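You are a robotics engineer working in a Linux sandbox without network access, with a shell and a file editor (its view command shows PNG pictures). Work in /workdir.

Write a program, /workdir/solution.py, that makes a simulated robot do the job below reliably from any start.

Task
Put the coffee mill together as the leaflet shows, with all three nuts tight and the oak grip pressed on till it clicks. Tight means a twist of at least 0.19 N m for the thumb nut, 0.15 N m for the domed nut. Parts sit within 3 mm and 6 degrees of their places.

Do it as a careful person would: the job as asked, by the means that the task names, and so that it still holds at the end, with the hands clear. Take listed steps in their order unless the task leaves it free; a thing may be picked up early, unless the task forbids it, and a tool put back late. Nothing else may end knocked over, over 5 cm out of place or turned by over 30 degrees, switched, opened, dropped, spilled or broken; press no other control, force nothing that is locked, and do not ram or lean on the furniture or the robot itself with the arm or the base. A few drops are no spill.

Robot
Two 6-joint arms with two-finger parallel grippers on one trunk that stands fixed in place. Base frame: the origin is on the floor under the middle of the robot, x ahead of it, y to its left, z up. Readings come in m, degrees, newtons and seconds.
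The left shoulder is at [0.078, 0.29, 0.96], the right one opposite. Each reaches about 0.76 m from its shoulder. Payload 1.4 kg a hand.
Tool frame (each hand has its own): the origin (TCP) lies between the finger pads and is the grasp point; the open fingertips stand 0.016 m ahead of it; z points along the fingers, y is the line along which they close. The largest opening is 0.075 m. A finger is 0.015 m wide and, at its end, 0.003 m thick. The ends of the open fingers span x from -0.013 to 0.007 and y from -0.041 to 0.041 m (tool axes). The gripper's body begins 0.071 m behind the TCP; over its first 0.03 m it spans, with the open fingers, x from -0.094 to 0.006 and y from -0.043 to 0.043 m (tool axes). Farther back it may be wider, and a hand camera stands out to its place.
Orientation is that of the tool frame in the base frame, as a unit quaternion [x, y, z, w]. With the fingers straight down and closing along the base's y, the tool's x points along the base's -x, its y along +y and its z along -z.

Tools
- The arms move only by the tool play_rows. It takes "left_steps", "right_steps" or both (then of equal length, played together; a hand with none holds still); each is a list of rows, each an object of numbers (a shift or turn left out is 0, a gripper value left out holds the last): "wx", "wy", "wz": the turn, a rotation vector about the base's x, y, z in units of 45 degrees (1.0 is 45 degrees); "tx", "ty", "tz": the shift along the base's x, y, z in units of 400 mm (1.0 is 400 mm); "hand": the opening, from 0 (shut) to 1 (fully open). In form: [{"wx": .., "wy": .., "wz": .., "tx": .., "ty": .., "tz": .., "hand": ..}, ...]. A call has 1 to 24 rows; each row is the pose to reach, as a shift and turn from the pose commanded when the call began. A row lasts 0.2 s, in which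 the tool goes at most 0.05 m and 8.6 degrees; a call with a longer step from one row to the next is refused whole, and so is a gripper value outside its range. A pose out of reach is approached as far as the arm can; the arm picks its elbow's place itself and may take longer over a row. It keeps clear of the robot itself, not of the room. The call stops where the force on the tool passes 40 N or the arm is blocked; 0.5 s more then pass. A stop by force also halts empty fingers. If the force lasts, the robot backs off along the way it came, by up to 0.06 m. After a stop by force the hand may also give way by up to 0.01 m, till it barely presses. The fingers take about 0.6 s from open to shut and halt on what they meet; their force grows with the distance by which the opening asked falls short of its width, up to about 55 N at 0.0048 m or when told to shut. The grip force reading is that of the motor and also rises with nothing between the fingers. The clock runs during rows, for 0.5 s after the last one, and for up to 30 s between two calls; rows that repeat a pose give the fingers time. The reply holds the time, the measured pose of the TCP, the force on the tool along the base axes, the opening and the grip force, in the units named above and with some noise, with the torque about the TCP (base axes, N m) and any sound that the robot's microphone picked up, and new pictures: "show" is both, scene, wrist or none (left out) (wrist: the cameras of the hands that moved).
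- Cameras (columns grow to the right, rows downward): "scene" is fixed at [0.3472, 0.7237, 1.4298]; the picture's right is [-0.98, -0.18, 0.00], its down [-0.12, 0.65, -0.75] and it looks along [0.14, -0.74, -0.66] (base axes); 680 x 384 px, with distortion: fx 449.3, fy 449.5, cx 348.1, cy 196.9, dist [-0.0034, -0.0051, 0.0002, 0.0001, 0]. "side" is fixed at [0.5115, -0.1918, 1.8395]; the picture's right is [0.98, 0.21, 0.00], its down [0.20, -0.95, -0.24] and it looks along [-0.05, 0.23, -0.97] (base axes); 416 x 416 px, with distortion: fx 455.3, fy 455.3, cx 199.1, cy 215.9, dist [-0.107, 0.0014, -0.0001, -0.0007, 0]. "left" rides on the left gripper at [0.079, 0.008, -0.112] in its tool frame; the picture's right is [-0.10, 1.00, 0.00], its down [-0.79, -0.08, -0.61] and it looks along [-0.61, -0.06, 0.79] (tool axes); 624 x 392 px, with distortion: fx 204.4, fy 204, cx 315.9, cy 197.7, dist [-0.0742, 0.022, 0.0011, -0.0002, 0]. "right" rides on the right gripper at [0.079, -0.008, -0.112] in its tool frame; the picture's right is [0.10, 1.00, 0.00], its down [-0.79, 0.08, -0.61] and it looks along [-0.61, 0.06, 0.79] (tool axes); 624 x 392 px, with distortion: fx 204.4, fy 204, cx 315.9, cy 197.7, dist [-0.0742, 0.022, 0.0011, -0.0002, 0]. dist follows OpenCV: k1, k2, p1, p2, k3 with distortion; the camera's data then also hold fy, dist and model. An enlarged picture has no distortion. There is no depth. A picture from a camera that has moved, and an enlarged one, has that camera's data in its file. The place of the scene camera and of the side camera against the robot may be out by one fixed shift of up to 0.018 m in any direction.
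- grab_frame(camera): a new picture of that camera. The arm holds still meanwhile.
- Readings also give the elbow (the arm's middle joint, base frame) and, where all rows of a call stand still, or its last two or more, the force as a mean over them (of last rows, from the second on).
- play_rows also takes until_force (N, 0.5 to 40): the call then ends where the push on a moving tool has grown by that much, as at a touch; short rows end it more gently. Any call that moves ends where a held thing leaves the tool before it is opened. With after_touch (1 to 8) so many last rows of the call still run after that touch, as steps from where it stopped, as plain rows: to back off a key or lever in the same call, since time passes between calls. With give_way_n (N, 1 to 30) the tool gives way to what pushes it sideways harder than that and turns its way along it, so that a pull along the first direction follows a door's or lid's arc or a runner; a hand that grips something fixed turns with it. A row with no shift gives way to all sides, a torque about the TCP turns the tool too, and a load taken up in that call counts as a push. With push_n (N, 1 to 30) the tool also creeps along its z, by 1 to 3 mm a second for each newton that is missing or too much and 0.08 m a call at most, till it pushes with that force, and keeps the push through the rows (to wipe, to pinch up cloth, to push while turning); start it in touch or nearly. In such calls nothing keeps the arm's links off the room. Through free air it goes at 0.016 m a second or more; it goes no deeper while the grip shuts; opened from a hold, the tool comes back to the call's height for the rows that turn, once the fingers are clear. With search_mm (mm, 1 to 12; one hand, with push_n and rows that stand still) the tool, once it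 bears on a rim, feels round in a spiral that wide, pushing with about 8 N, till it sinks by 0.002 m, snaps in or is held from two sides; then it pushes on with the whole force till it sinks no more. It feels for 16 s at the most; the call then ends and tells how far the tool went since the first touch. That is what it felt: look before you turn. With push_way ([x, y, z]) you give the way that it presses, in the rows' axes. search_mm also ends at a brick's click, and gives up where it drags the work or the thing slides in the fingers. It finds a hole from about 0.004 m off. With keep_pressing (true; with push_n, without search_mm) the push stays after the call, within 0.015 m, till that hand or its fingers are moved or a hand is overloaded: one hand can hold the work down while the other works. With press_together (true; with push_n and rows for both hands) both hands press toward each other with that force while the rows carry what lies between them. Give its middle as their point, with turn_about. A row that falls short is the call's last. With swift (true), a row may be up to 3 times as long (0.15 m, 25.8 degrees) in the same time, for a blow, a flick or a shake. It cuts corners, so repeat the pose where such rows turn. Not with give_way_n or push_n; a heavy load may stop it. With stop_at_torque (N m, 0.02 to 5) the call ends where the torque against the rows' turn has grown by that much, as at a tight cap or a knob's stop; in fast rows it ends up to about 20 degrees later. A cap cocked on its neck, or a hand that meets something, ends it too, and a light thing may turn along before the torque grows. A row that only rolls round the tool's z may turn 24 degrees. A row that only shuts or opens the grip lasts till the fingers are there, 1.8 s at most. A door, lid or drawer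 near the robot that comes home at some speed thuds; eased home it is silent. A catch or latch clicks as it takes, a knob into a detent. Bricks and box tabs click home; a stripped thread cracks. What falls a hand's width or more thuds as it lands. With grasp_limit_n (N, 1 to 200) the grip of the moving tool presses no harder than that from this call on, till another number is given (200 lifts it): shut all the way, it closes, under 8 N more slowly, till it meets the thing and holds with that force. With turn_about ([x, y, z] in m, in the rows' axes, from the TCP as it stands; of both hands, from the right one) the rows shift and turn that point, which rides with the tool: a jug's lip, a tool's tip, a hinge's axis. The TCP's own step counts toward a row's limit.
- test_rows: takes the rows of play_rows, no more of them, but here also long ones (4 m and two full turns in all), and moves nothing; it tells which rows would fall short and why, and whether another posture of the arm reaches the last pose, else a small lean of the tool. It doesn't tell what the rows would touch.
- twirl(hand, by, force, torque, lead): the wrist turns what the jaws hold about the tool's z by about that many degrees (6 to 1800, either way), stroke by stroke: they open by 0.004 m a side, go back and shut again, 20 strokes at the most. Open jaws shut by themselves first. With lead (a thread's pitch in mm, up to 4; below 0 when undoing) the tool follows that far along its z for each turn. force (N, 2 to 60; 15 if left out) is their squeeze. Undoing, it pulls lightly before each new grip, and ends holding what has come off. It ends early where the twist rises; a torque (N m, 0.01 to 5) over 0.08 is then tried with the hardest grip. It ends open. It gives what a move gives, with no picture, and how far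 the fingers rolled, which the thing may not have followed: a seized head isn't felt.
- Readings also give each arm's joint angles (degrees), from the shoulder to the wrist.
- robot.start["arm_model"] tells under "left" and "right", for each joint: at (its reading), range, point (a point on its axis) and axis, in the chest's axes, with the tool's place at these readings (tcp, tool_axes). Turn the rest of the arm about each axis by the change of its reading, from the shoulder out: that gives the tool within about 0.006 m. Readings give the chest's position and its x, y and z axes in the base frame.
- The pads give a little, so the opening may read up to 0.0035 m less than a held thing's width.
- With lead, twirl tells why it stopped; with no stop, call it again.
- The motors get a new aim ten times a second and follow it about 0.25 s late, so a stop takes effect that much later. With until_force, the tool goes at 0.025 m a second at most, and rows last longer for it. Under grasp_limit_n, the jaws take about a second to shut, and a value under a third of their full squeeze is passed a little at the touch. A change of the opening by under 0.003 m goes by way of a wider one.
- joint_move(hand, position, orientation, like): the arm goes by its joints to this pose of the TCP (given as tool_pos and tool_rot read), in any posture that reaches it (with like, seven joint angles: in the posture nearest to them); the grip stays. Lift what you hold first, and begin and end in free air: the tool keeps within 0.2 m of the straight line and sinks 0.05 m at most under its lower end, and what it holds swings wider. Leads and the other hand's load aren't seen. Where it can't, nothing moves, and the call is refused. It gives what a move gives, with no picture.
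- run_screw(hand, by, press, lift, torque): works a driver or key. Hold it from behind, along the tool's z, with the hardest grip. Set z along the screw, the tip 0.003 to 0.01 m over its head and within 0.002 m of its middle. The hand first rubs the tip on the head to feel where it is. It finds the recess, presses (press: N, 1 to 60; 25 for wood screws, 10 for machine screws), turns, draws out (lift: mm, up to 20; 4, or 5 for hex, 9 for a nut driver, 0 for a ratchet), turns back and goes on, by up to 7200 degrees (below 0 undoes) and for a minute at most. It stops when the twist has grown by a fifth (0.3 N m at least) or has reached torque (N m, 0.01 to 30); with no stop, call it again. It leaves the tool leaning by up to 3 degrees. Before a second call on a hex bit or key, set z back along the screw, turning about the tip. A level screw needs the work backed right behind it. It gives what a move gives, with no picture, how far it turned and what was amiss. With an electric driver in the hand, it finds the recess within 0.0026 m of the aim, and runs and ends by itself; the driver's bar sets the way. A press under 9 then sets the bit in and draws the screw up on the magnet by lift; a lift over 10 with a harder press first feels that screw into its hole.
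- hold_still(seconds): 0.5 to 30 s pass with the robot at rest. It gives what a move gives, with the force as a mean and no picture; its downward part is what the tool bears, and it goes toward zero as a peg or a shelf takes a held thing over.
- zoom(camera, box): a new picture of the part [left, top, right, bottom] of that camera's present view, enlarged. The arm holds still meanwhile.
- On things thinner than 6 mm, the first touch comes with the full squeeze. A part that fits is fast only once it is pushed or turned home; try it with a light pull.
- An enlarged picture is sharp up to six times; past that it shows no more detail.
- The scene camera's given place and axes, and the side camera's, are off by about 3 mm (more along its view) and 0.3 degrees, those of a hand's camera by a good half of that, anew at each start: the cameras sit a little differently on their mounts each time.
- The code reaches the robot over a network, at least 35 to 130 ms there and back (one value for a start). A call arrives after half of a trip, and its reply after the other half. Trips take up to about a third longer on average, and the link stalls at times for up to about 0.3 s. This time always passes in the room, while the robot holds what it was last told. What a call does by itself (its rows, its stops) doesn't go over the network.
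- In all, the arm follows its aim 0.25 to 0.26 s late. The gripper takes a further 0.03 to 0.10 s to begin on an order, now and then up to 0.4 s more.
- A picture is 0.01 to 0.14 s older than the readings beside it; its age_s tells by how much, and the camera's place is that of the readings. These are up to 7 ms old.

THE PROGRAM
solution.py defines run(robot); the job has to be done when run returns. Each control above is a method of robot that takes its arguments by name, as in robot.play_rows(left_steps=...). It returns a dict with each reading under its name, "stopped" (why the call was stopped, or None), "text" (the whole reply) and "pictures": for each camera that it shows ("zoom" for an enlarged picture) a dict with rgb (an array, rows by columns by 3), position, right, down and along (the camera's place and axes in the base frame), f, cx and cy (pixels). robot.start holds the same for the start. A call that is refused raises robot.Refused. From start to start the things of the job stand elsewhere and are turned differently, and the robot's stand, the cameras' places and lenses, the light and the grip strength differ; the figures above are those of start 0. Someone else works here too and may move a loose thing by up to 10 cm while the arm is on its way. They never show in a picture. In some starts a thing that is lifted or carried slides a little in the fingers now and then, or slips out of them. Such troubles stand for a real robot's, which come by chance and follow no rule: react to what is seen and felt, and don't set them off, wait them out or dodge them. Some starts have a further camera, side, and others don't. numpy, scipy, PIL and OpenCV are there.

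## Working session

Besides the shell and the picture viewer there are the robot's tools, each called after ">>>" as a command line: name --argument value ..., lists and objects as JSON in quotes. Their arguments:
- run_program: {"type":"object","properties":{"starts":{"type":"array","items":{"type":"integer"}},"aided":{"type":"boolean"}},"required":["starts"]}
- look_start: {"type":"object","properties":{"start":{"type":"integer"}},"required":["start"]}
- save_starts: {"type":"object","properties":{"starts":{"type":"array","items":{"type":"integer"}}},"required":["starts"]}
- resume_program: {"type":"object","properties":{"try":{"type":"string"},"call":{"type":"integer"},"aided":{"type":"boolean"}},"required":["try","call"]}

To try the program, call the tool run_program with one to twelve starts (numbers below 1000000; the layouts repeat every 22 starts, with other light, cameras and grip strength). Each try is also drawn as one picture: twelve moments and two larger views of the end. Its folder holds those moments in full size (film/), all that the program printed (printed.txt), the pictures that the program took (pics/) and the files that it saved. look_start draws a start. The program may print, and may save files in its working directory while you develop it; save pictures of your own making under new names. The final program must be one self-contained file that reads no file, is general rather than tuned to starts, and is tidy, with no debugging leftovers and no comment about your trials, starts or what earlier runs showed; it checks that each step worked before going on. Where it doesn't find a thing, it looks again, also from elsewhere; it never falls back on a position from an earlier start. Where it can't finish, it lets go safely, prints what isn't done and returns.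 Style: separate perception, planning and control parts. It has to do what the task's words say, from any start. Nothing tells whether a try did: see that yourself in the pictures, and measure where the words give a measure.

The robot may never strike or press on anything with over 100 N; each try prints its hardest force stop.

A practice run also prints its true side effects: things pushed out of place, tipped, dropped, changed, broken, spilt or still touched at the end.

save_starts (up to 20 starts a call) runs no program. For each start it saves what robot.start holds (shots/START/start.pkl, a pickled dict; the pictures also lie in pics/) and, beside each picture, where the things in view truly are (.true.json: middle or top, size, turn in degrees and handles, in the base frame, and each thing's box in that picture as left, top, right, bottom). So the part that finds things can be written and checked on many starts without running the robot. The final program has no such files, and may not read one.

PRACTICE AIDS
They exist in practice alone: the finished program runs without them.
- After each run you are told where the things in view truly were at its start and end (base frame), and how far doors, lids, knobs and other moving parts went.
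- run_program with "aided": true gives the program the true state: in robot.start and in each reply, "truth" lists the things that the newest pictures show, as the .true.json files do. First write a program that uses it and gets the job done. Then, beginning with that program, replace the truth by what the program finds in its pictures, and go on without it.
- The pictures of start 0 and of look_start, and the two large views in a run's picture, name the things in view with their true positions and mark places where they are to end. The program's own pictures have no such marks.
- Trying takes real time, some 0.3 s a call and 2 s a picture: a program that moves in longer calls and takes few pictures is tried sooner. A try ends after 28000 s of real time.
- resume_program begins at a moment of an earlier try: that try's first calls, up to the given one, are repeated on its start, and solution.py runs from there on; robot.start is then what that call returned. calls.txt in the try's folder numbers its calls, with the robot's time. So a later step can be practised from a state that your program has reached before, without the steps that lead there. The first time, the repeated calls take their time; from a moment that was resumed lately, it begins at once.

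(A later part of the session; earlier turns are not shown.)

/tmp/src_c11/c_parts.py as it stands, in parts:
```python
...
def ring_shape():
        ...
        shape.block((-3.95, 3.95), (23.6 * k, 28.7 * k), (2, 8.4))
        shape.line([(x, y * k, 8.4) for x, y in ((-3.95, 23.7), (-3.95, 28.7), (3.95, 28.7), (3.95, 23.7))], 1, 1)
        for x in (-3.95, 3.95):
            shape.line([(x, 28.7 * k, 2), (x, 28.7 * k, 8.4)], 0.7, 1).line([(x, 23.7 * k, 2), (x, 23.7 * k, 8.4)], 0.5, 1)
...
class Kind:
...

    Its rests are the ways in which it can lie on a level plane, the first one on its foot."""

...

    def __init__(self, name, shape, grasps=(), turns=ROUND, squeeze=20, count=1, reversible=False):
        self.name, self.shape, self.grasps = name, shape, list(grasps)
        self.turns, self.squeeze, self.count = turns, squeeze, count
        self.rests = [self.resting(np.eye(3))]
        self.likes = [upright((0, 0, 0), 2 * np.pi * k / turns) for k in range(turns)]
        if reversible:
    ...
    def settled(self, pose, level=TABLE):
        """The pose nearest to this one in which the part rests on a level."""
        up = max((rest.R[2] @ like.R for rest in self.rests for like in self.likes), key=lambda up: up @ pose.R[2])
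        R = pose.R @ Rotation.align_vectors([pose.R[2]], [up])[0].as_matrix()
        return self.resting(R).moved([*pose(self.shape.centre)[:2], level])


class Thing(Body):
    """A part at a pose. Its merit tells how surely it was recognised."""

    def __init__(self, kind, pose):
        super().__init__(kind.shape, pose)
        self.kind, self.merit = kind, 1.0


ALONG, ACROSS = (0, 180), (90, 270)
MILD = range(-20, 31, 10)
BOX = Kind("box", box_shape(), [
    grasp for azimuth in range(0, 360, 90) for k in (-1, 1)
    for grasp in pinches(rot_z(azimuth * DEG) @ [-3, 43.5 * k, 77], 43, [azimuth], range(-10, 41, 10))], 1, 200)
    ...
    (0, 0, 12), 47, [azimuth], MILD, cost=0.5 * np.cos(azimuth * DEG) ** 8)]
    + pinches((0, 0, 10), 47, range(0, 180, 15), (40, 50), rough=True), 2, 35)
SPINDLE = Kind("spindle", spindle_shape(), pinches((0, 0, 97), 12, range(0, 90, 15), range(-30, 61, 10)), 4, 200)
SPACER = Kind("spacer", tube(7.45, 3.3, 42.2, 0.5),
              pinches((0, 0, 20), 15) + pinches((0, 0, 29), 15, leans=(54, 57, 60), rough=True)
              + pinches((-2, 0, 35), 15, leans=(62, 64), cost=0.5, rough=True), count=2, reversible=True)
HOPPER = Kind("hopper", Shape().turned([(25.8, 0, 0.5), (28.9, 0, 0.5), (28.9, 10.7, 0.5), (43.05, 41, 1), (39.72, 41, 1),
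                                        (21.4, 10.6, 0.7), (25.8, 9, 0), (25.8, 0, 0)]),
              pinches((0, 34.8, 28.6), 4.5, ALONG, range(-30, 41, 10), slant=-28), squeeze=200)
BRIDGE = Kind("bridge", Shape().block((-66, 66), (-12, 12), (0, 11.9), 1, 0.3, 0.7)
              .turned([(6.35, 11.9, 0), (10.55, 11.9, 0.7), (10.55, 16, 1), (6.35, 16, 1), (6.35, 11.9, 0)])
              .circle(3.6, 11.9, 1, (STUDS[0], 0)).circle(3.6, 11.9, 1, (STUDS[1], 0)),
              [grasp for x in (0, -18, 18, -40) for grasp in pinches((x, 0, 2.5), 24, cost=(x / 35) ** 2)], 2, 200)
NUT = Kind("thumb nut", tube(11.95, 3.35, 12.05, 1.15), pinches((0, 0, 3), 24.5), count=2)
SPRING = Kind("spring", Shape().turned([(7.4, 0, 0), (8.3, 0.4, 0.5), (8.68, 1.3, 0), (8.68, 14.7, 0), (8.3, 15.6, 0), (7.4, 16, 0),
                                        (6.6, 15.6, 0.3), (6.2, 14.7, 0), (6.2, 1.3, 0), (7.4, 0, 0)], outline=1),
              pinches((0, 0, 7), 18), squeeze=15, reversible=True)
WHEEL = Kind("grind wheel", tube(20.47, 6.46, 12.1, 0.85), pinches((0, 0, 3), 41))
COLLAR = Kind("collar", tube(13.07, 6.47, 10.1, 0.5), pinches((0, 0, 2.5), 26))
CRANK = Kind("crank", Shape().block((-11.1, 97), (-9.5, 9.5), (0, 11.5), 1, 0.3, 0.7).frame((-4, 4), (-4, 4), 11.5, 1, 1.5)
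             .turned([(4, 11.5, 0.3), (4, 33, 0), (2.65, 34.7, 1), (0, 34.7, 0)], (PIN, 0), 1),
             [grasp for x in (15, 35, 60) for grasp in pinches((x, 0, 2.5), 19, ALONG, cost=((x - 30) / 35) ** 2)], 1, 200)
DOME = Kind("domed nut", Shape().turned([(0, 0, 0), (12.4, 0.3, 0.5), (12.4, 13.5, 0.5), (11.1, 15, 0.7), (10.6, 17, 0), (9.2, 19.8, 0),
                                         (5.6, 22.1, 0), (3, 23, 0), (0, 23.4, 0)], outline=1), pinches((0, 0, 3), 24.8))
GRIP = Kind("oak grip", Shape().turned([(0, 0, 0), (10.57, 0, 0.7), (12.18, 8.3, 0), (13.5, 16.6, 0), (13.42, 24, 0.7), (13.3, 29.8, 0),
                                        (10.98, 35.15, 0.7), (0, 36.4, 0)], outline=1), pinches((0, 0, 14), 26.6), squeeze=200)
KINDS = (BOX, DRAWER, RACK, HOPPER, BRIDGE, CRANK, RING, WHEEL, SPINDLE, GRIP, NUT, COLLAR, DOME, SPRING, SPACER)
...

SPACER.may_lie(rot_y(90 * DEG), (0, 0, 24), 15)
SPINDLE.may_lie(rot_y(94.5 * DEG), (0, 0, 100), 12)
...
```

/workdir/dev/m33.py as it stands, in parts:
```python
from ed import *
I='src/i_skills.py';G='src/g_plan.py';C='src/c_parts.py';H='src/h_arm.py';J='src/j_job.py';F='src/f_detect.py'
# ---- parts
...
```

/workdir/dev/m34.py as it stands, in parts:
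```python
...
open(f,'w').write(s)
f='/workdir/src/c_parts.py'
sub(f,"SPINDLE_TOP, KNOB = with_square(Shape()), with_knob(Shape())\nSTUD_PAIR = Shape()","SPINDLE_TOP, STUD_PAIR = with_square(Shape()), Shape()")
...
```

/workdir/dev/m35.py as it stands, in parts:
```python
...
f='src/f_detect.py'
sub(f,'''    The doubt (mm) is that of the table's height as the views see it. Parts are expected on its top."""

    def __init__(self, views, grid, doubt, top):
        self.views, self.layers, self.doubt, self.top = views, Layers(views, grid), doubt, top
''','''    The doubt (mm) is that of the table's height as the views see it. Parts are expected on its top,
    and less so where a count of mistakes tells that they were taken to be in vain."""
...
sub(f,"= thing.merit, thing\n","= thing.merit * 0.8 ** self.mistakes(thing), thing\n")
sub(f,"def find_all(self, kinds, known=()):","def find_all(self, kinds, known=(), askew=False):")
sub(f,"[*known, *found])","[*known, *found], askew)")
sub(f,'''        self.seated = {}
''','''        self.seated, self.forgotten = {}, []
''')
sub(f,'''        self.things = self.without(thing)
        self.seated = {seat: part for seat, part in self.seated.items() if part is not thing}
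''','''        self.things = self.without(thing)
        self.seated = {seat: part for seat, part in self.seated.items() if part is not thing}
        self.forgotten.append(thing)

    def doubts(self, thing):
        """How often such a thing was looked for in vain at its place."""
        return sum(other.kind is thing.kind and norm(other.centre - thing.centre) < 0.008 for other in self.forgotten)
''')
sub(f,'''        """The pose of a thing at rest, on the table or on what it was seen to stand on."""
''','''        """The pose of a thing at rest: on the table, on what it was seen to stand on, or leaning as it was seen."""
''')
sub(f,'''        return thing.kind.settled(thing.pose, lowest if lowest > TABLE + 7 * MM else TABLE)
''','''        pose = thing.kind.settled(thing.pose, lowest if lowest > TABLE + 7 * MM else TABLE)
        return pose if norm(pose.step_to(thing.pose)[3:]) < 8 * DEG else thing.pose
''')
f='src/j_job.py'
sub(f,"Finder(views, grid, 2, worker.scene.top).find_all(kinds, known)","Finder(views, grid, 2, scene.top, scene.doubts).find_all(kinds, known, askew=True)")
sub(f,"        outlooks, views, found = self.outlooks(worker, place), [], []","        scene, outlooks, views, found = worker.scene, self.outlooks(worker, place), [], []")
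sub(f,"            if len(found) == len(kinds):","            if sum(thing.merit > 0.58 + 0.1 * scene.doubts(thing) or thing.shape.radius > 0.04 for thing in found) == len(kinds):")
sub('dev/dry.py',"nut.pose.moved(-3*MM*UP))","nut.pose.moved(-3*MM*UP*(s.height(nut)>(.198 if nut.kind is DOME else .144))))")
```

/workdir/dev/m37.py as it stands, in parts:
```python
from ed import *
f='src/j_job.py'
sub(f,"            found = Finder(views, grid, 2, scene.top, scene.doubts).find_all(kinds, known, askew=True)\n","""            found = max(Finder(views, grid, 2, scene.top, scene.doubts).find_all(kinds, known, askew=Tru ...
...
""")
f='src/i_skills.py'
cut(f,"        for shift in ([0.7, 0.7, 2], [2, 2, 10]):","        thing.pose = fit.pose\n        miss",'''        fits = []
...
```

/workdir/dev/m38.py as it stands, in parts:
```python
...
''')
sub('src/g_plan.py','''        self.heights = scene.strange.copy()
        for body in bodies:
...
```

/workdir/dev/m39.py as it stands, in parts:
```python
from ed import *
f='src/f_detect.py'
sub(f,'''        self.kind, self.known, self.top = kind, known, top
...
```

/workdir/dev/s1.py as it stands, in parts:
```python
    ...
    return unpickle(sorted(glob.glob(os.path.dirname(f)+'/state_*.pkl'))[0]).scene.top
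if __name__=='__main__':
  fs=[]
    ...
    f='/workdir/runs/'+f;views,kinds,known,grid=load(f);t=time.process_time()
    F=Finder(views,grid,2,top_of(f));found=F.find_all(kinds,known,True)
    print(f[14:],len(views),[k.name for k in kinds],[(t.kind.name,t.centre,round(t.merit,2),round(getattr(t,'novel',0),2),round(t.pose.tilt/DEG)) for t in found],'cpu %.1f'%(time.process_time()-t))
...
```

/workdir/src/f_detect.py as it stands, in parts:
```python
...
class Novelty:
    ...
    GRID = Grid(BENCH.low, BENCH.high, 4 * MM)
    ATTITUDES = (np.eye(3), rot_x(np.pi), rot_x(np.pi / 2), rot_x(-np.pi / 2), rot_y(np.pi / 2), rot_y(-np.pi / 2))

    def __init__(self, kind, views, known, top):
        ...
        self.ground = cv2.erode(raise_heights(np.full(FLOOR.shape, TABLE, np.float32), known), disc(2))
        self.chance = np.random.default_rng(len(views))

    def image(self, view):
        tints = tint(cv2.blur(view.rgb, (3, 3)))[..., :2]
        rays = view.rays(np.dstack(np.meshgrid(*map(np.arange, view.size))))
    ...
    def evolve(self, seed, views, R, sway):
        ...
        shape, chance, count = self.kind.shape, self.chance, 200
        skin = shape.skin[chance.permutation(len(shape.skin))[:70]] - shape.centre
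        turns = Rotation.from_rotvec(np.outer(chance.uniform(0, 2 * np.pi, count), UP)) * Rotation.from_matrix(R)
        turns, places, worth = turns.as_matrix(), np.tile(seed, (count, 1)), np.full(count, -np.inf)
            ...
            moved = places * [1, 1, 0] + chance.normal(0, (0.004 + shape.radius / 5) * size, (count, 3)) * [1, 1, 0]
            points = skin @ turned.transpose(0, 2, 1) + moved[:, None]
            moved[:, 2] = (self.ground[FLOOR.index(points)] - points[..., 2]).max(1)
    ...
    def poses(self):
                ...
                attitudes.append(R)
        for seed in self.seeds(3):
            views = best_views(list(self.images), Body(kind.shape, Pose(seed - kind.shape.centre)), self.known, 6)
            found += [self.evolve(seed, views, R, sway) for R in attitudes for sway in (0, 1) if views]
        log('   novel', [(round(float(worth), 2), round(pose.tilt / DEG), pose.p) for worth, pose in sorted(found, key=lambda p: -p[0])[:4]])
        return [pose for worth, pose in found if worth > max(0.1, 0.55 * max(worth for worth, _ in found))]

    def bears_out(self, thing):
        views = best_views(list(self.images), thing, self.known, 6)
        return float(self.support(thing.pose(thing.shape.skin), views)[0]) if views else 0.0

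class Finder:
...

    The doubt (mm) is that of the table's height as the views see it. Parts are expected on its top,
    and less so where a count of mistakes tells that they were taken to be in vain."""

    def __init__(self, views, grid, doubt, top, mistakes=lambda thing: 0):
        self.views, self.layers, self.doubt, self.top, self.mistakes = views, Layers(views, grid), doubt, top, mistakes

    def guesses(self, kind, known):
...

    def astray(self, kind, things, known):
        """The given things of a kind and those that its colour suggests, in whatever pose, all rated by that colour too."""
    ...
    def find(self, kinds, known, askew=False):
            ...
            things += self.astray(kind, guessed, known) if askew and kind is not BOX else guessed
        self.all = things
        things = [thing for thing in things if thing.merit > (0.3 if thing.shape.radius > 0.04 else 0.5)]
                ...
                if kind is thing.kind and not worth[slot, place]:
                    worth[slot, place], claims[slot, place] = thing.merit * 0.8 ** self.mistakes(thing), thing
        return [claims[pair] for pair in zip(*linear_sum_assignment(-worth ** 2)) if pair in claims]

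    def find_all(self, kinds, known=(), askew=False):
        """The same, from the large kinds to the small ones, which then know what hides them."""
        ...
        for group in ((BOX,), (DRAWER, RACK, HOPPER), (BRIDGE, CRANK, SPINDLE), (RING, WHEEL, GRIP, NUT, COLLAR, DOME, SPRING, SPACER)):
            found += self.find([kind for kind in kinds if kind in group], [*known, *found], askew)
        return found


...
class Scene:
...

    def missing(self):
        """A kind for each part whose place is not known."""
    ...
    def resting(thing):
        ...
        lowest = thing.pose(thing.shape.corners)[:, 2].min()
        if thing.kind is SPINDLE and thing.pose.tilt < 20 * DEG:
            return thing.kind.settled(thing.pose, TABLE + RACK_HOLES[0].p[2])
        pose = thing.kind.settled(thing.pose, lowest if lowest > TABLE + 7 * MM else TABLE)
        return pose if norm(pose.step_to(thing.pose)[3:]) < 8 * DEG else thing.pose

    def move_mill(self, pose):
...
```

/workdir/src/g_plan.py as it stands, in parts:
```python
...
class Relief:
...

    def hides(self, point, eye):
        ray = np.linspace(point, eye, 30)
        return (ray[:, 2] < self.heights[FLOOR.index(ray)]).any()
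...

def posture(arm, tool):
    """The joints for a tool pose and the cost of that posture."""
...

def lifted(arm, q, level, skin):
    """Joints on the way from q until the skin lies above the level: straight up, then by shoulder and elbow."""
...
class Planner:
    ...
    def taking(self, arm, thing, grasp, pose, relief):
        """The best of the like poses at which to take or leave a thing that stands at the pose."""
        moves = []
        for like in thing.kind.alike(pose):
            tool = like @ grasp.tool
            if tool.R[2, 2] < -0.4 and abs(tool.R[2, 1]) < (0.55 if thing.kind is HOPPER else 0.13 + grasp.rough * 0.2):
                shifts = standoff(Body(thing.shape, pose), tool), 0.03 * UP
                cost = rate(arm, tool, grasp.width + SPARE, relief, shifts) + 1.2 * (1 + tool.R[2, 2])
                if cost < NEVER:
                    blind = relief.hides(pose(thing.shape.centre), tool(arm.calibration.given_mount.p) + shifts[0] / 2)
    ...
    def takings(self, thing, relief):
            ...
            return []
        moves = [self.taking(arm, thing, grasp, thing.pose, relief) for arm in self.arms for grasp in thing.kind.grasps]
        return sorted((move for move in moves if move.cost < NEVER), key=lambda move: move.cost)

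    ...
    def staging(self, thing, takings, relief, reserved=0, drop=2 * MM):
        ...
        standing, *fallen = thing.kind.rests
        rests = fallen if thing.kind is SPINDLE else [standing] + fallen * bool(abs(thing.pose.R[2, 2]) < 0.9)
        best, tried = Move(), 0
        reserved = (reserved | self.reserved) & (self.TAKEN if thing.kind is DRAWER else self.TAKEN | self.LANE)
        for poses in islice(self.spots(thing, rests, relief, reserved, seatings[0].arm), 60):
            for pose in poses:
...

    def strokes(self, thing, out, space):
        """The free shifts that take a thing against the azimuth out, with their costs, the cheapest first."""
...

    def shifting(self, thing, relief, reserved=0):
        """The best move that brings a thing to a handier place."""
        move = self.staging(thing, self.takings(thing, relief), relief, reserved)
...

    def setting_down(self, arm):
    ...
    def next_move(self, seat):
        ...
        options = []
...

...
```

```bash
cd /workdir; cat > dev/m40.py <<'E'
from ed import *
# ---- parts
f='src/c_parts.py'
sub(f,'''        shape.line([(x, y * k, 8.4) for x, y in ((-3.95, 23.7), (-3.95, 28.7), (3.95, 28.7), (3.95, 23.7))], 1, 1)
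''','''        for z, weight in ((8.4, 1), (2, 0.5)):
            shape.line([(x, y * k, z) for x, y in ((-3.95, 23.7), (-3.95, 28.7), (3.95, 28.7), (3.95, 23.7))], weight, 1)
''')
sub(f,'''    Its rests are the ways in which it can lie on a level plane, the first one on its foot."""''',
'''    Its rests are the usual ways in which it lies on a level plane, the first one on its foot. Its poises are further
    ways, in which it is put down to be turned over. Round its middles (mm) it can be grasped however it lies."""''')
sub(f,'''count=1, reversible=False):
        self.name, self.shape, self.grasps = name, shape, list(grasps)
        self.turns, self.squeeze, self.count = turns, squeeze, count
        self.rests = [self.resting(np.eye(3))]
''','''count=1, reversible=False, poises=(), middles=()):
        self.name, self.shape, self.grasps = name, shape, list(grasps)
        self.turns, self.squeeze, self.count, self.middles = turns, squeeze, count, np.reshape(middles, (-1, 3)) * MM
        self.rests, self.poises = [self.resting(np.eye(3))], [self.resting(R) for R in poises]
''')
sub(f,'''        up = max((rest.R[2] @ like.R for rest in self.rests for like in self.likes), key=lambda up: up @ pose.R[2])
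''','''        up = max((rest.R[2] @ like.R for rest in self.rests + self.poises for like in self.likes), key=lambda up: up @ pose.R[2])
''')
sub(f,'''        return self.resting(R).moved([*pose(self.shape.centre)[:2], level])
''','''        return self.resting(R).moved([*pose(self.shape.centre)[:2], level])

    def unrest(self, pose):
        """The angle by which a pose differs from resting."""
        return norm(pose.step_to(self.settled(pose))[3:])

    def upset(self, pose):
        """Whether a part in this pose is off its foot."""
        return min(like.tilt for like in self.alike(pose)) > 5 * DEG
''')
sub(f,'''MILD = range(-20, 31, 10)
''','''MILD = range(-20, 31, 10)
ON_EDGE, ON_HEAD = rot_y(90 * DEG), rot_x(np.pi)
''')
sub(f,'''range(0, 180, 15), (40, 50), rough=True), 2, 35)''','''range(0, 180, 15), (40, 50), rough=True), 2, 35,
    poises=[ON_EDGE @ rot_z(a * DEG) for a in (-42, 0, 42)], middles=[(0, 0, 10)])''')
sub(f,'''range(-30, 61, 10)), 4, 200)''','''range(-30, 61, 10)), 4, 200,
               middles=[(0, 0, z) for z in (50, 70, 95)])''')
sub(f,'''cost=0.5, rough=True), count=2, reversible=True)''','''cost=0.5, rough=True), count=2, reversible=True, middles=[(0, 0, 21)])''')
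sub(f,'''slant=-28), squeeze=200)''','''slant=-28)
              + [Grasp(Pose(R=ON_HEAD) @ grasp.tool, grasp.width, rough=True) for grasp in pinches((0, 0, -9), 57.8, leans=(44, 50, 55))],
              squeeze=200, poises=[rot_y(a * DEG) for a in (71, 84)])''')
sub(f,'''cost=(x / 35) ** 2)], 2, 200)''','''cost=(x / 35) ** 2)], 2, 200,
              poises=[ON_EDGE], middles=[(x, 0, 6) for x in (-45, -22, 22, 45)])''')
sub(f,'''pinches((0, 0, 3), 24.5), count=2)''','''pinches((0, 0, 3), 24.5), count=2, reversible=True, poises=[ON_EDGE], middles=[(0, 0, 6)])''')
sub(f,'''squeeze=15, reversible=True)''','''squeeze=15, reversible=True, middles=[(0, 0, 8)])''')
sub(f,'''pinches((0, 0, 3), 41))''','''pinches((0, 0, 3), 41), reversible=True, poises=[ON_EDGE], middles=[(0, 0, 6)])''')
sub(f,'''pinches((0, 0, 2.5), 26))''','''pinches((0, 0, 2.5), 26), reversible=True, poises=[ON_EDGE], middles=[(0, 0, 5)])''')
sub(f,'''cost=((x - 30) / 35) ** 2)], 1, 200)''','''cost=((x - 30) / 35) ** 2)], 1, 200,
             poises=[ON_EDGE, ON_EDGE.T], middles=[(x, 0, 6) for x in (10, 40, 65)])''')
sub(f,'''pinches((0, 0, 3), 24.8))''','''pinches((0, 0, 3), 24.8), middles=[(0, 0, 8)])''')
sub(f,'''pinches((0, 0, 14), 26.6), squeeze=200)''','''pinches((0, 0, 14), 26.6), squeeze=200,
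            middles=[(0, 0, 20)])''')
for k in ('SPACER','SPRING','GRIP','DOME'): sub(f,k+'.may_lie(rot_y(90 * DEG)',k+'.may_lie(ON_EDGE')
# ---- detection
f='src/f_detect.py'
sub(f,'''(np.eye(3), rot_x(np.pi), rot_x(np.pi / 2), rot_x(-np.pi / 2), rot_y(np.pi / 2), rot_y(-np.pi / 2))''','''(ON_HEAD, ON_EDGE, ON_EDGE.T, rot_x(np.pi / 2), rot_x(-np.pi / 2))''')
sub(f,'''        self.chance = np.random.default_rng(len(views))
''','''        self.chance = np.random.default_rng(len(views))
        skin, bore = kind.shape.skin, np.linalg.norm(kind.shape.corners[:, :2], axis=1).min()
        self.skin = self.chance.permutation(skin[np.linalg.norm(skin[:, :2], axis=1) > bore - MM])[:70]
''')
sub(f,'''        skin = shape.skin[chance.permutation(len(shape.skin))[:70]] - shape.centre
''','')
sub(f,'points = skin @ turned','points = (self.skin - shape.centre) @ turned')
cut(f,'        for seed in self.seeds(3):','    def bears_out','''        for seed in self.seeds(3):
            views = best_views(list(self.images), Body(kind.shape, Pose(seed - kind.shape.centre)), self.known, 6)
            bests = [self.evolve(seed, views, R, sway) for R in attitudes for sway in (0, 1) if views]
            found += [pose for worth, pose in bests if worth > max(0.1, 0.55 * max(worth for worth, _ in bests))]
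            log('   novel', seed, [(round(float(worth), 2), round(pose.tilt / DEG)) for worth, pose in bests])
        return found

''')
sub(f,'thing.pose(thing.shape.skin), views)[0])','thing.pose(self.skin), views)[0])')
sub(f,'''    The doubt (mm) is that of the table's height as the views see it. Parts are expected on its top,
    and less so where a count of mistakes tells that they were taken to be in vain."""

    def __init__(self, views, grid, doubt, top, mistakes=lambda thing: 0):
        self.views, self.layers, self.doubt, self.top, self.mistakes = views, Layers(views, grid), doubt, top, mistakes
''','''    The doubt (mm) is that of the table's height as the views see it. Parts are expected on its top."""

    def __init__(self, views, grid, doubt, top):
        self.views, self.layers, self.doubt, self.top = views, Layers(views, grid), doubt, top
''')
cut(f,'    def astray(self','        self.all = things','''    def candidates(self, kind, known):
        things = [Thing(kind, pose) for pose in self.guesses(kind, known)]
        things = [thing for thing in things if not any(overlap(thing, other) for other in known)]
        for thing in things:
            thing.merit = self.judge(thing, known)
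        return things

    def trust(self, thing):
        return thing.merit

    def find(self, kinds, known):
        """A thing for each entry of the kinds, as far as they are found. They compete for their places."""
        things = [thing for kind in dict.fromkeys(kinds) for thing in self.candidates(kind, known)]
''')
sub(f,'thing.merit * 0.8 ** self.mistakes(thing), thing','self.trust(thing), thing')
sub(f,'def find_all(self, kinds, known=(), askew=False):','def find_all(self, kinds, known=()):')
sub(f,'''[*known, *found], askew)
        return found
''','''[*known, *found])
        return found


class Seeker(Finder):
    """Finds parts that have gone astray in a known scene: however they lie, or in their seats."""

    def __init__(self, views, grid, scene):
        super().__init__(views, grid, 2, scene.top)
        self.scene = scene

    def candidates(self, kind, known):
        things = super().candidates(kind, known)
        if kind in (BOX, RACK):
            return things
        novelty = Novelty(kind, self.views, known, self.top)
        for pose in novelty.poses():
            things.append(Thing(kind, pose))
            self.judge(things[-1], known, (6, 6, 6))
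            things[-1].merit = self.judge(things[-1], known) - 0.04 * (kind.unrest(things[-1].pose) > 8 * DEG)
        for thing in things:
            if thing.merit > 0.2:
                thing.novel = novelty.bears_out(thing)
                thing.merit += 0.3 * min(novelty.bears_out(thing) - 0.4, 0.3)
        for pose in self.scene.vacancies(kind):
            things.append(Thing(kind, pose))
            things[-1].merit = self.judge(things[-1], known) - 0.08
        return things

    def trust(self, thing):
        return thing.merit * 0.8 ** self.scene.doubts(thing)
''')
sub(f,'''    def missing(self):''','''    def vacancies(self, kind):
        """The poses in which a part of this kind would rest in the next empty seat."""
        seat = next((seat for seat in SEATS if seat not in self.seated), SEATS[-1])
        turns = range(4 if kind is CRANK else 1) if seat.kind is kind else ()
        return [self.box.pose @ upright([*seat.pose.p[:2], seat.rest], k * np.pi / 2) for k in turns]

    def missing(self):''')
sub(f,'''        pose = thing.kind.settled(thing.pose, lowest if lowest > TABLE + 7 * MM else TABLE)
        return pose if norm(pose.step_to(thing.pose)[3:]) < 8 * DEG else thing.pose
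''','''        if thing.kind.unrest(thing.pose) > np.clip(3 * MM / thing.shape.radius, 3 * DEG, 8 * DEG):
            return thing.pose.moved(max(TABLE - lowest, 0) * UP)
        return thing.kind.settled(thing.pose, lowest if lowest > TABLE + 7 * MM else TABLE)
''')
sub(f,'''        if thing.kind is SPINDLE and thing.pose.tilt < 20 * DEG:
            return thing.kind''','''        if thing.kind is SPINDLE and thing.pose.tilt < 20 * DEG and lowest < TABLE + 0.02:
            return thing.kind''')
# ---- planning
f='src/g_plan.py'
sub(f,'''    def hides(self, point, eye):
        ray''','''    def heightened(self, rise):
        """The same with everything on the table taller by the rise."""
        other = copy(self)
        other.tight, other.loose = (heights + rise * (heights > TABLE + MM) for heights in (self.tight, self.loose))
        return other

    def hides(self, point, eye):
        ray''')
sub(f,'''def posture(arm, tool):''','''def figure(arm, q, opening_mm):
    """Points over an arm's hand, and along the middle of its links."""
    joints = arm.model.chain(q)[1][1:5]
    return KDTree(arm.calibration.tool(q)(hand_skin(opening_mm)[::2])), KDTree(np.linspace(joints[:-1], joints[1:], 12).reshape(-1, 3))


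def apart(one, other):
    """Whether two such figures keep clear of each other."""
    return not any(a.count_neighbors(b, least) for (a, b), least in zip(product(one, other), (0.025, 0.065, 0.065, 0.115)))


def posture(arm, tool):''')
sub(f,'''def lifted(arm''','''def clasps(thing):
    """Rough grasps across a thing that is off its foot, with the fingers closing level where it is narrowest."""
    grasps, azimuths = [], np.arange(0, 180, 3)
    skin = thing.pose(thing.shape.skin) / MM
    for middle, depth in product(thing.pose(thing.kind.middles) / MM if thing.kind.upset(thing.pose) else (), (8, 1)):
        low = max(middle[2] - depth, TABLE / MM + 2.5)
        turned = [(skin[skin[:, 2] > low] - middle) @ rot_z(azimuth * DEG) for azimuth in azimuths]
        spans = np.array([np.percentile(np.r_[0, points[np.abs(points[:, 0]) < 8, 1]], (0, 100)) for points in turned])
        widths = np.ptp(spans, axis=1)
        for k in [widths.argmin()] if thing.kind.turns > 2 else range(widths.argmin() % 10, len(azimuths), 10):
            if widths[k] < widths.min() + 1 < 62:
                x, y, _ = middle + spans[k].mean() * heading((azimuths[k] + 90) * DEG)
                grasps += pinches((x, y, low), widths[k], azimuths[k] + np.array(ALONG), (-40, -20, 0, 20, 40, 50), cost=0.8 - depth / 20)
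    return [Grasp(thing.pose.inv() @ grasp.tool, grasp.width, grasp.cost, rough=True) for grasp in grasps]


def lifted(arm''')
sub(f,'''            if tool.R[2, 2] < -0.4 and abs(tool.R[2, 1]) < (0.55 if thing.kind is HOPPER else 0.13 + grasp.rough * 0.2):
                shifts = standoff(Body(thing.shape, pose), tool), 0.03 * UP
                cost = rate(arm, tool, grasp.width + SPARE, relief, shifts) + 1.2 * (1 + tool.R[2, 2])
''','''            slant = max(abs(tool.R[2, 1]) - (0.55 if thing.kind is HOPPER else 0.13), 0)
            if tool.R[2, 2] < -0.4 and slant < most_slant:
                shifts = standoff(Body(thing.shape, pose), tool), 0.03 * UP
                cost = rate(arm, tool, grasp.width + SPARE, relief, shifts) + 1.2 * (1 + tool.R[2, 2]) + 4 * slant
''')
sub(f,'''        moves = []
        for like in thing.kind.alike(pose):
''','''        moves, most_slant = [], 0.3 if thing.kind is HOPPER or thing.kind.turns == Kind.ROUND and not grasp.rough else 0.55
        for like in thing.kind.alike(pose):
''')
sub(f,'''        moves = [self.taking(arm, thing, grasp, thing.pose, relief) for arm in self.arms for grasp in thing.kind.grasps]
''','''        moves = [self.taking(arm, thing, grasp, thing.pose, relief) for grasp in thing.kind.grasps + clasps(thing) for arm in self.arms]
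''')
sub(f,'''        rests = fallen if thing.kind is SPINDLE else [standing] + fallen * bool(abs(thing.pose.R[2, 2]) < 0.9)
''','''        rests = fallen if thing.kind is SPINDLE else [standing] + (fallen + thing.kind.poises) * thing.kind.upset(thing.pose)
        rests = [rest for rest in rests if any((like @ taking.grasp.tool).R[2, 2] < -0.4 for taking in takings for like in thing.kind.alike(rest))]
''')
sub(f,'''        for poses in islice(self.spots(thing, rests, relief, reserved, seatings[0].arm), 60):''','''        for poses in islice(self.spots(thing, rests, relief, reserved, seatings[0].arm), 60 * bool(rests)):''')
cut(f,'    def strokes(self','    def shifting','''    def strokes(self, thing, relief):
        """The free shifts of a thing over the table, each with whether it can be grasped there."""
        skin, strokes = thing.pose(thing.shape.skin[::2]), []
        space = cv2.distanceTransform((relief.heights < skin[:, 2].min() + MM).astype(np.uint8), cv2.DIST_L2, 5) * FLOOR.cell
        for way, length in product(np.arange(0, 360, 15) * DEG, (0.03, 0.055, 0.08)):
            shift = length * heading(way)
            if min(space[FLOOR.index(skin + share * shift)].min() for share in (0.3, 0.6, 1)) > 0.003:
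                strokes.append((shift, any(self.taking(arm, thing, grasp, thing.pose.moved(shift), relief).cost < 4
                                           for grasp in thing.kind.grasps for arm in self.arms)))
        return strokes

    def handiest(self, thing, strokes, inward):
        """The few best of the strokes with their costs. They must make a thing graspable, or bring a far one inward."""
        options = []
        for shift, graspable in strokes:
            askew = np.arccos(np.clip(unit(shift) @ unit(inward), -1, 1))
            if graspable or askew < 48 * DEG and norm(inward) > 0.55:
                off = 1 - self.scene.top[FLOOR.index(thing.pose(thing.shape.skin) + shift)].mean()
                options.append((2.5 - 20 * max(shift @ unit(inward), 0) + min(2 * askew ** 2, 1.5) + 3 * off - 0.7 * graspable, shift))
        return sorted(options, key=lambda option: option[0])[:10]

    @staticmethod
    def bearings(thing, hold, shift):
        """Where a fingertip may bear on a thing to shift it, with the costs: behind its edge or, if it is light, on its top."""
        along, across, up = ((thing.pose(thing.shape.skin) - hold) @ rot_z(np.arctan2(-shift[1], -shift[0]))).T
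        edge = along[(np.abs(across) < 0.007) & (up > -0.005)].max(initial=0)
        return [(hold - (edge + 0.007) * unit(shift), 0)] + [(hold, 1)] * (thing.kind not in HOLDS)

    def raking(self, thing, relief):
        """The best stroke by which a fingertip, pressed on a thing, draws it to a handier place."""
        top = thing.pose(thing.shape.skin)[:, 2].max()
        holds = thing.pose(np.array(HOLDS[thing.kind]) * MM) if thing.kind in HOLDS else [[*thing.centre[:2], top]]
        tips = np.array([(x, y, 0.016) for x in (-0.007, 0.0055) for y in (-0.003, 0.003)])
        best, strokes, relief = Move(), self.strokes(thing, relief), relief.heightened(0.01)
        for arm, hold in product(self.arms, np.array(holds)):
            inward = (arm.model.base - hold) * [1, 1, 0]
            out = np.arctan2(*-inward[1::-1])
            for cost, shift in self.handiest(thing, strokes, inward):
                for (point, dislike), aside, lean, roll in product(self.bearings(thing, hold, shift), (0, -12, 12, -24, 24),
                                                                   range(30, 73, 4), (-100, -75, 75, 100)):
                    total = cost + dislike + (lean + abs(aside)) * DEG + 3 * norm(inward)
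                    if total < best.cost:
                        R = tool_turn(out + aside * DEG, lean * DEG) @ rot_z(roll * DEG)
                        tool = Pose(point - R @ tips[(tips @ R[2]).argmin()], R)
                        total += self.dislike(arm, tool) + rate(arm, tool, 0, relief, [0.025 * UP, 0.003 * heading(out)]) / 2
                        if total < best.cost and all(rate(arm, tool.moved(share * shift), 0, relief) < NEVER for share in (1, 0.5)):
                            best = Move(total, arm, thing, Grasp(thing.pose.inv() @ tool, 0), thing.pose, thing.pose.moved(shift))
        return best

''')
cut(f,'    def shifting','    def setting_down','''    def shifting(self, thing, relief, reserved=0):
        """The best move that carries a thing to a handier place."""
        takings = self.takings(thing, relief)
        moves = (self.staging(thing, takings, relief, reserved, drop) for drop in (0.002, 0.008)[:1 + thing.kind.upset(thing.pose)])
        return next((move for move in moves if move.arm), Move())

''')
sub(f,'''cheapest(self.staging(thing, self.takings(thing, relief), relief) for thing, relief in zip(things, reliefs))''','''cheapest(self.shifting(thing, relief) for thing, relief in zip(things, reliefs))''')
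sub(f,'''        move = self.staging(drawers[0], self.takings(drawers[0], relief), relief, cells)''','''        move = self.shifting(drawers[0], relief, cells)''')
cut(f,'''        for way, aside, lean, roll in np.array([*product(range(-80''','''    def dragging''','''        for way, aside, lean, roll in np.array([*product(range(-60, 61, 20), (-40, -20, 0, 20, 40), (40, 52, 64, 76), (-90, -60, 0, 60, 90))]) * DEG:
            tips = box([0, 0, SHOULDER * MM - 0.004]) + 0.072 * heading(home + way)
            tool = Pose(tips, tool_turn(home + way + np.pi + aside, lean) @ rot_z(roll)) @ Pose([0, 0, -0.016])
            cost = rate(arm, tool, 0, relief, [-0.06 * tool.R[:, 2]]) + 2 * self.dislike(arm, tool)
            posts.append(Move(cost + 0.5 * abs(aside) + 0.5 * np.cos(lean) + (way + aside) ** 2, arm, end=tool))
        swept = [figure(turner, turner.calibration.joints(turning(box([0, 0, SPINDLE_TIP * MM - 0.01]), azimuth)), 36) for azimuth in azimuths]
        best, left = Move(), []
        for post in sorted(posts, key=lambda post: post.cost):
            if post.cost >= best.cost:
                break
            q, back = (arm.calibration.joints(post.end.moved(-way * post.end.R[:, 2])) for way in (0, 0.06))
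            points = np.r_[post.end(hand_skin(0)[::3]), limbs(arm, q)]
            low = crank.pose.local(points[points[:, 2] < box.p[2] + 0.23])
            if np.linalg.norm(low[:, :2] - np.clip(low[:, :2], 0, [0.097, 0]), axis=1).min() < 0.02:
                continue
            holder = figure(arm, q, 0)
            run = longest_run([apart(holder, other) for other in swept])
            post.cost += (len(azimuths) - len(azimuths[run])) / 5
            if len(azimuths[run]) > 7 and post.cost < best.cost and all(
                    apart(figure(arm, passed, 0), swept[(run.start + run.stop) // 2]) for passed in arm.between(arm.q, back, 0.05)):
                best, left = post, azimuths[run]
        return best, left

''')
# ---- arm
f='src/h_arm.py'
sub(f,'''    """A thing is not where it was thought to be."""

    def __init__(self, thing):
        super().__init__(f"the {thing.kind.name} is not where it was")
        self.thing = thing
''','''    """A thing is not where it was thought to be. It may have been carried on by a shift before it fell."""

    def __init__(self, thing, shift=0):
        super().__init__(f"the {thing.kind.name} is not where it was")
        self.thing, self.way = thing, (thing.centre, thing.centre + shift)
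''')
sub(f,'''                raise Lost(thing)
            self.load.pose''','''                raise Lost(thing, (self.tool @ self.hold).p - thing.pose.p)
            self.load.pose''')
# ---- skills
f='src/i_skills.py'
sub(f,'''        for doubt in (slack, slack + 6):
            view = arm.look''','''        sway = 4 if thing.kind.upset(thing.pose) else 0.4
        for doubt in (slack, slack + 6):
            view = arm.look''')
sub(f,'[0.4, 0.4, doubt]), 0, view)','[sway, sway, doubt]), 0, view)')
sub(f,'''        if abs(arm.opening + 1.5 * MM - grasp.width) > 4 * MM:''','''        if abs(arm.opening + 1.5 * MM - grasp.width) > max(4 * MM, 0.25 * grasp.width * grasp.rough):''')
sub(f,'''            self.let_go(arm, box, move.grasp.width + SPARE)
''','''            self.let_go(arm, box, move.grasp.width + SPARE)
            self.scene.move_mill(BOX.settled(box.pose))
''')
cut(f,'''        rest = place.p[2] if thing.kind is GRIP else seat.rest
''','''    def watch_square''','''        box, rest = self.scene.box, seat.rest
        if thing.kind is GRIP:
            place.p[:2], rest = box.pose.local(self.crank_at(self.watch_crank(arm))([PIN * MM, 0, 0]))[:2], place.p[2]
        thing.pose = box.pose @ Pose([*place.p[:2], rest], place.R)
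        miss = self.inspect(arm, thing, place)
        loose = 4 * MM if thing.kind is GRIP else 1.5 * MM if seat.twist else 0
        if norm(miss[:2]) > 3 * MM + loose or not -4 * MM < miss[2] < rest - place.p[2] + 4 * MM:
            raise Trouble(f"the {thing.kind.name} is not in its place")
        self.scene.seated[seat] = thing

''')
cut(f,'''    def watch_pin(self''','''    def hover''','''    def watch_pin(self, arm):
        """See where the tip of the crank's pin, or the grip on it, is in the box's frame."""
        end, box = self.scene.seated.get(SEATS[-1]) or self.scene.first(CRANK), self.scene.box
        if end.kind is CRANK:
            end.pose = self.crank_at((box.pose.inv() @ end.pose).yaw)
        fit = self.sight_twice(arm, end, spread(0.7, [0.5, 0.5, 2]) if end.kind is CRANK else spread([3, 3, 1], 0.5))
        if fit.quality > self.SURE:
            end.pose = fit.pose
        log('  pin', box.pose.local(end.pose([PIN * MM * (end.kind is CRANK), 0, 0.034])) / MM)
        return box.pose.local(end.pose([PIN * MM, 0, 0.034] if end.kind is CRANK else end.shape.centre))

''')
sub(f,'''        self.wind_back(turner, self.scene.first(DOME).pose.p, azimuths, left[0])
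''','''        self.planner.shunned.append((arm, move.end))
        self.wind_back(turner, self.scene.first(DOME).pose.p, azimuths, left[len(left) // 2])
''')
cut(f,'''    def set_crank(self''',None,'''    def set_crank(self, within):
        """Turn the tight domed nut, and the crank with it, till the crank points along the bridge to within an angle."""
        nut, end = self.scene.first(DOME), self.scene.seated.get(SEATS[-1]) or self.scene.first(CRANK)
        if abs(np.arctan2(*self.scene.box.pose.local(end.centre)[1::-1])) < within:
            return
        arm, azimuths = self.hover(nut)
        for attempt in range(8):
            turn = self.watch_crank(arm)
            if abs(turn) < 20 * DEG and end.kind is GRIP:
                turn = np.arctan2(*self.watch_pin(arm)[1::-1])
            log('  crank at', turn / DEG)
            if abs(turn) < within + attempt * 0.15 * DEG:
                return
            turn = min(turn % (2 * np.pi), azimuths[0] - azimuths[-1]) if abs(turn) > 20 * DEG else turn
            first = azimuths.mean() + turn / 2
            self.park(self.idle(arm))
            self.descend(arm, nut)
            self.wind_back(arm, nut.pose.p, azimuths, first)
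            arm.grip(0, 15)
            arm.line(*[turning(nut.pose.p, first - a) for a in np.linspace(0, turn, 10)[1:]], pace=0.03, touching=True)
            self.rise(arm, nut, azimuths)
        raise Trouble("the crank does not stay along the bridge")
''')
# ---- job
f='src/j_job.py'
cut(f,'    def outlooks(self','''        options = []''','''    def outlooks(self, worker, way):
        """Arms and joints at which the hand is clear above the mill, those with the best view of a way first."""
        points = np.array([[*place[:2], TABLE + 0.01] + 0.02 * k * heading(2.4 * k)
                           for k in range(6) for place in np.linspace(way[0], way[-1], 4)])
''')
sub(f,'norm(view.pose.p - points[0])','norm(view.pose.p - points.mean(0))')
cut(f,'    def search(self, worker','''        for first, last''','''    def search(self, worker, kinds, known, way, rounds=3):
        """Look for parts along a way, then from ever more outlooks over ever more of the table."""
        scene, outlooks, views, found = worker.scene, self.outlooks(worker, way), [], []
        low, high = np.min(way, axis=0)[:2], np.max(way, axis=0)[:2]
''')
cut(f,'            grid = Grid(np.maximum(place','        return found','''            grid = Grid(np.clip(low - reach, BENCH.low, BENCH.high - 0.2), np.clip(high + reach, BENCH.low + 0.2, BENCH.high), BENCH.cell)
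            seeker = Seeker(views, grid, scene)
            found = max(seeker.find_all(kinds, known), found, key=lambda things: sum(map(seeker.trust, things)))
            log('SEARCH', [kind.name for kind in kinds], np.array(way)[:, :2].ravel(), last, [(t.kind.name, t.centre, round(float(t.merit), 2), round(t.pose.tilt / DEG)) for t in found])
            keep_views(views, kinds, known, grid)
            if sum(seeker.trust(thing) > (0.47 if thing.shape.radius > 0.04 else 0.58) for thing in found) == len(kinds):
                break
''')
cut(f,'    def search(self, kinds','    def clear(self','''    def search(self, kinds, way, rounds=3):
        self.scene.adopt(self.surveyor.search(self.worker, kinds, self.scene.things, way, rounds))

    def shift(self, thing, reserved=0, depth=2):
        """Bring a part to a handier place, or else something that hinders that. Returns whether anything was moved."""
        planner, relief = self.planner, self.planner.relief(thing)
        fixed = [other for other in planner.fixed() if other is not thing]
        bare = Relief(self.scene, fixed)

        def perform(move):
            if move.arm:
                self.worker.shift(move)
            return bool(move.arm)

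        def make_way(move):
            cells = planner.trace(move) if move.arm and depth else np.zeros_like(planner.reserved)
            return any(self.shift(other, cells | reserved, depth - 1) for other in planner.in_the_way(cells) if other not in (thing, *fixed))

        return (perform(planner.shifting(thing, relief, reserved)) or make_way(cheapest(planner.takings(thing, bare)))
                or perform(planner.raking(thing, relief)) or make_way(planner.raking(thing, bare)))

''')
sub(f,'''        behind = box.pose.p + [0.08, 0, 0]
''','''        behind = [box.pose.p + [0.08, 0, 0]]
''')
sub(f,'''        planner.site, planner.reserved = None, planner.swept(box.pose)
''','''            if planner.workable(box.pose) == NEVER:
                raise Trouble("the box has not come to its place")
        planner.site, planner.reserved = None, planner.swept(box.pose)
''')
sub(f,'self.search([seat.kind], scene.box.pose.p)','self.search([seat.kind], [scene.box.pose.p])')
sub(f,'''            move, seats = self.planner.next_move(seat)
''','''            for thing, pose in product(scene.loose(seat.kind), scene.vacancies(seat.kind)):
                if min(norm(pose.step_to(like) * [1, 1, 0.4, 0.02, 0.02, 0.02]) for like in thing.kind.alike(thing.pose)) < 3 * MM:
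                    scene.seated[seat] = thing
                    return
            move, seats = self.planner.next_move(seat)
''')
sub(f,'''        if seat.kind is GRIP:
            worker.set_crank()
''','''        if seat.kind is GRIP and seat not in scene.seated:
            worker.set_crank(4 * DEG)
''')
sub(f,'''            worker.watch_crank(arm)
            worker.set_crank()
''','''            worker.set_crank(0.9 * DEG)
''')
sub(f,'scene.loose(RACK), lost.pose.p, 2)','scene.loose(RACK), trouble.way, 2)')
sub(f,'self.search([lost.kind], lost.centre)','self.search([lost.kind], trouble.way)')
sub('dev/s1.py',"F=Finder(views,grid,2,top_of(f));found=F.find_all(kinds,known,True)","F=Seeker(views,grid,Stub(top_of(f)));found=F.find_all(kinds,known)")
sub('dev/s1.py',"if __name__","class Stub:\n    def __init__(s,top): s.top=top\n    doubts=lambda s,t:0\n    vacancies=lambda s,k:[]\nif __name__")
E
cd dev; python m40.py; cd ..; dev/py s1.py 037_start62/search_477.pkl 037_start62/search_561.pkl 037_start57/search_400.pkl 037_start49/search_249.pkl 037_start65/search_243.pkl | sed 's/array//g;s/np.float64//g' | cut -c1-220
```

```text
   novel [ 0.68 -0.2   0.84] [(0.08, 0), (0.22, 77), (0.09, 180), (0.18, 59), (0.08, 90), (0.16, 126), (0.17, 90), (0.22, 76)]
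   novel [ 0.58 -0.19  0.84] [(-0.02, 0), (0.05, 43), (0.01, 180), (0.1, 119), (0.03, 90), (0.07, 144), (0.02, 90), (0.1, 119)]
   novel [0.54 0.2  0.75] [(0.75, 0), (0.76, 14), (0.69, 180), (0.71, 172), (0.54, 90), (0.71, 172), (0.46, 90), (0.77, 14)]
037_start62/search_477.pkl 12 ['ring burr'] [('ring burr', ([0.53, 0.2 , 0.75]), (0.65), 0.63, 178)] cpu 13.8
   novel [0.53 0.2  0.75] [(0.49, 0), (0.53, 13), (0.48, 180), (0.55, 161), (0.3, 90), (0.53, 11), (0.28, 90), (0.56, 159)]
   novel [ 0.78 -0.06  0.84] [(-0.01, 0), (0.01, 74), (-0.03, 180), (0.0, 113), (0.0, 90), (0.01, 70), (0.0, 90), (0.01, 72)]
   novel [ 0.8  -0.26  0.77] [(0.04, 0), (0.13, 53), (0.02, 180), (0.12, 124), (0.05, 90), (0.13, 121), (0.04, 90), (0.1, 40)]
037_start62/search_561.pkl 72 ['ring burr'] [('ring burr', ([0.53, 0.2 , 0.75]), (0.6), 0.47, 180)] cpu 20.9
   novel [0.47 0.08 0.75] [(0.39, 0), (0.56, 56), (0.42, 180), (0.54, 106), (0.04, 90), (0.56, 56), (0.53, 90), (0.55, 107)]
   novel [0.46 0.14 0.75] [(0.41, 0), (0.54, 109), (0.44, 180), (0.54, 123), (-0.06, 90), (0.57, 110), (0.51, 90), (0.56, 64)]
   novel [0.13 0.36 0.75] [(0.64, 0), (0.99, 66), (0.72, 180), (0.99, 111), (0.39, 90), (0.99, 110), (0.74, 90), (0.98, 70)]
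037_start57/search_400.pkl 12 ['bridge'] [('bridge', ([0.47, 0.1 , 0.75]), (0.66), 0.46, 151)] cpu 4.3
   novel [0.42 0.38 0.76] [(0.84, 0), (0.93, 52), (0.82, 180), (0.9, 137), (0.83, 90), (0.9, 35), (0.77, 90), (0.83, 134), (0.78, 90), (0.93, 53), (0.71, 90), (0.89, 49)]
037_start49/search_249.pkl 12 ['drawer'] [('drawer', ([0.41, 0.38, 0.77]), (0.56), 0.83, 1)] cpu 4.5
   novel [0.69 0.09 0.84] [(0.19, 0), (0.35, 42), (0.04, 95), (0.37, 133), (0.18, 180), (0.36, 133)]
   novel [ 0.44 -0.    0.75] [(-0.16, 0), (0.42, 42), (0.5, 94), (0.45, 93), (-0.23, 180), (0.49, 141)]
   novel [0.66 0.05 0.84] [(0.19, 0), (0.27, 17), (0.02, 94), (0.29, 160), (0.18, 180), (0.3, 161)]
037_start65/search_243.pkl 27 ['spindle'] [('spindle', ([0.42, 0.04, 0.74]), (0.78), 0.51, 95)] cpu 5.3
```

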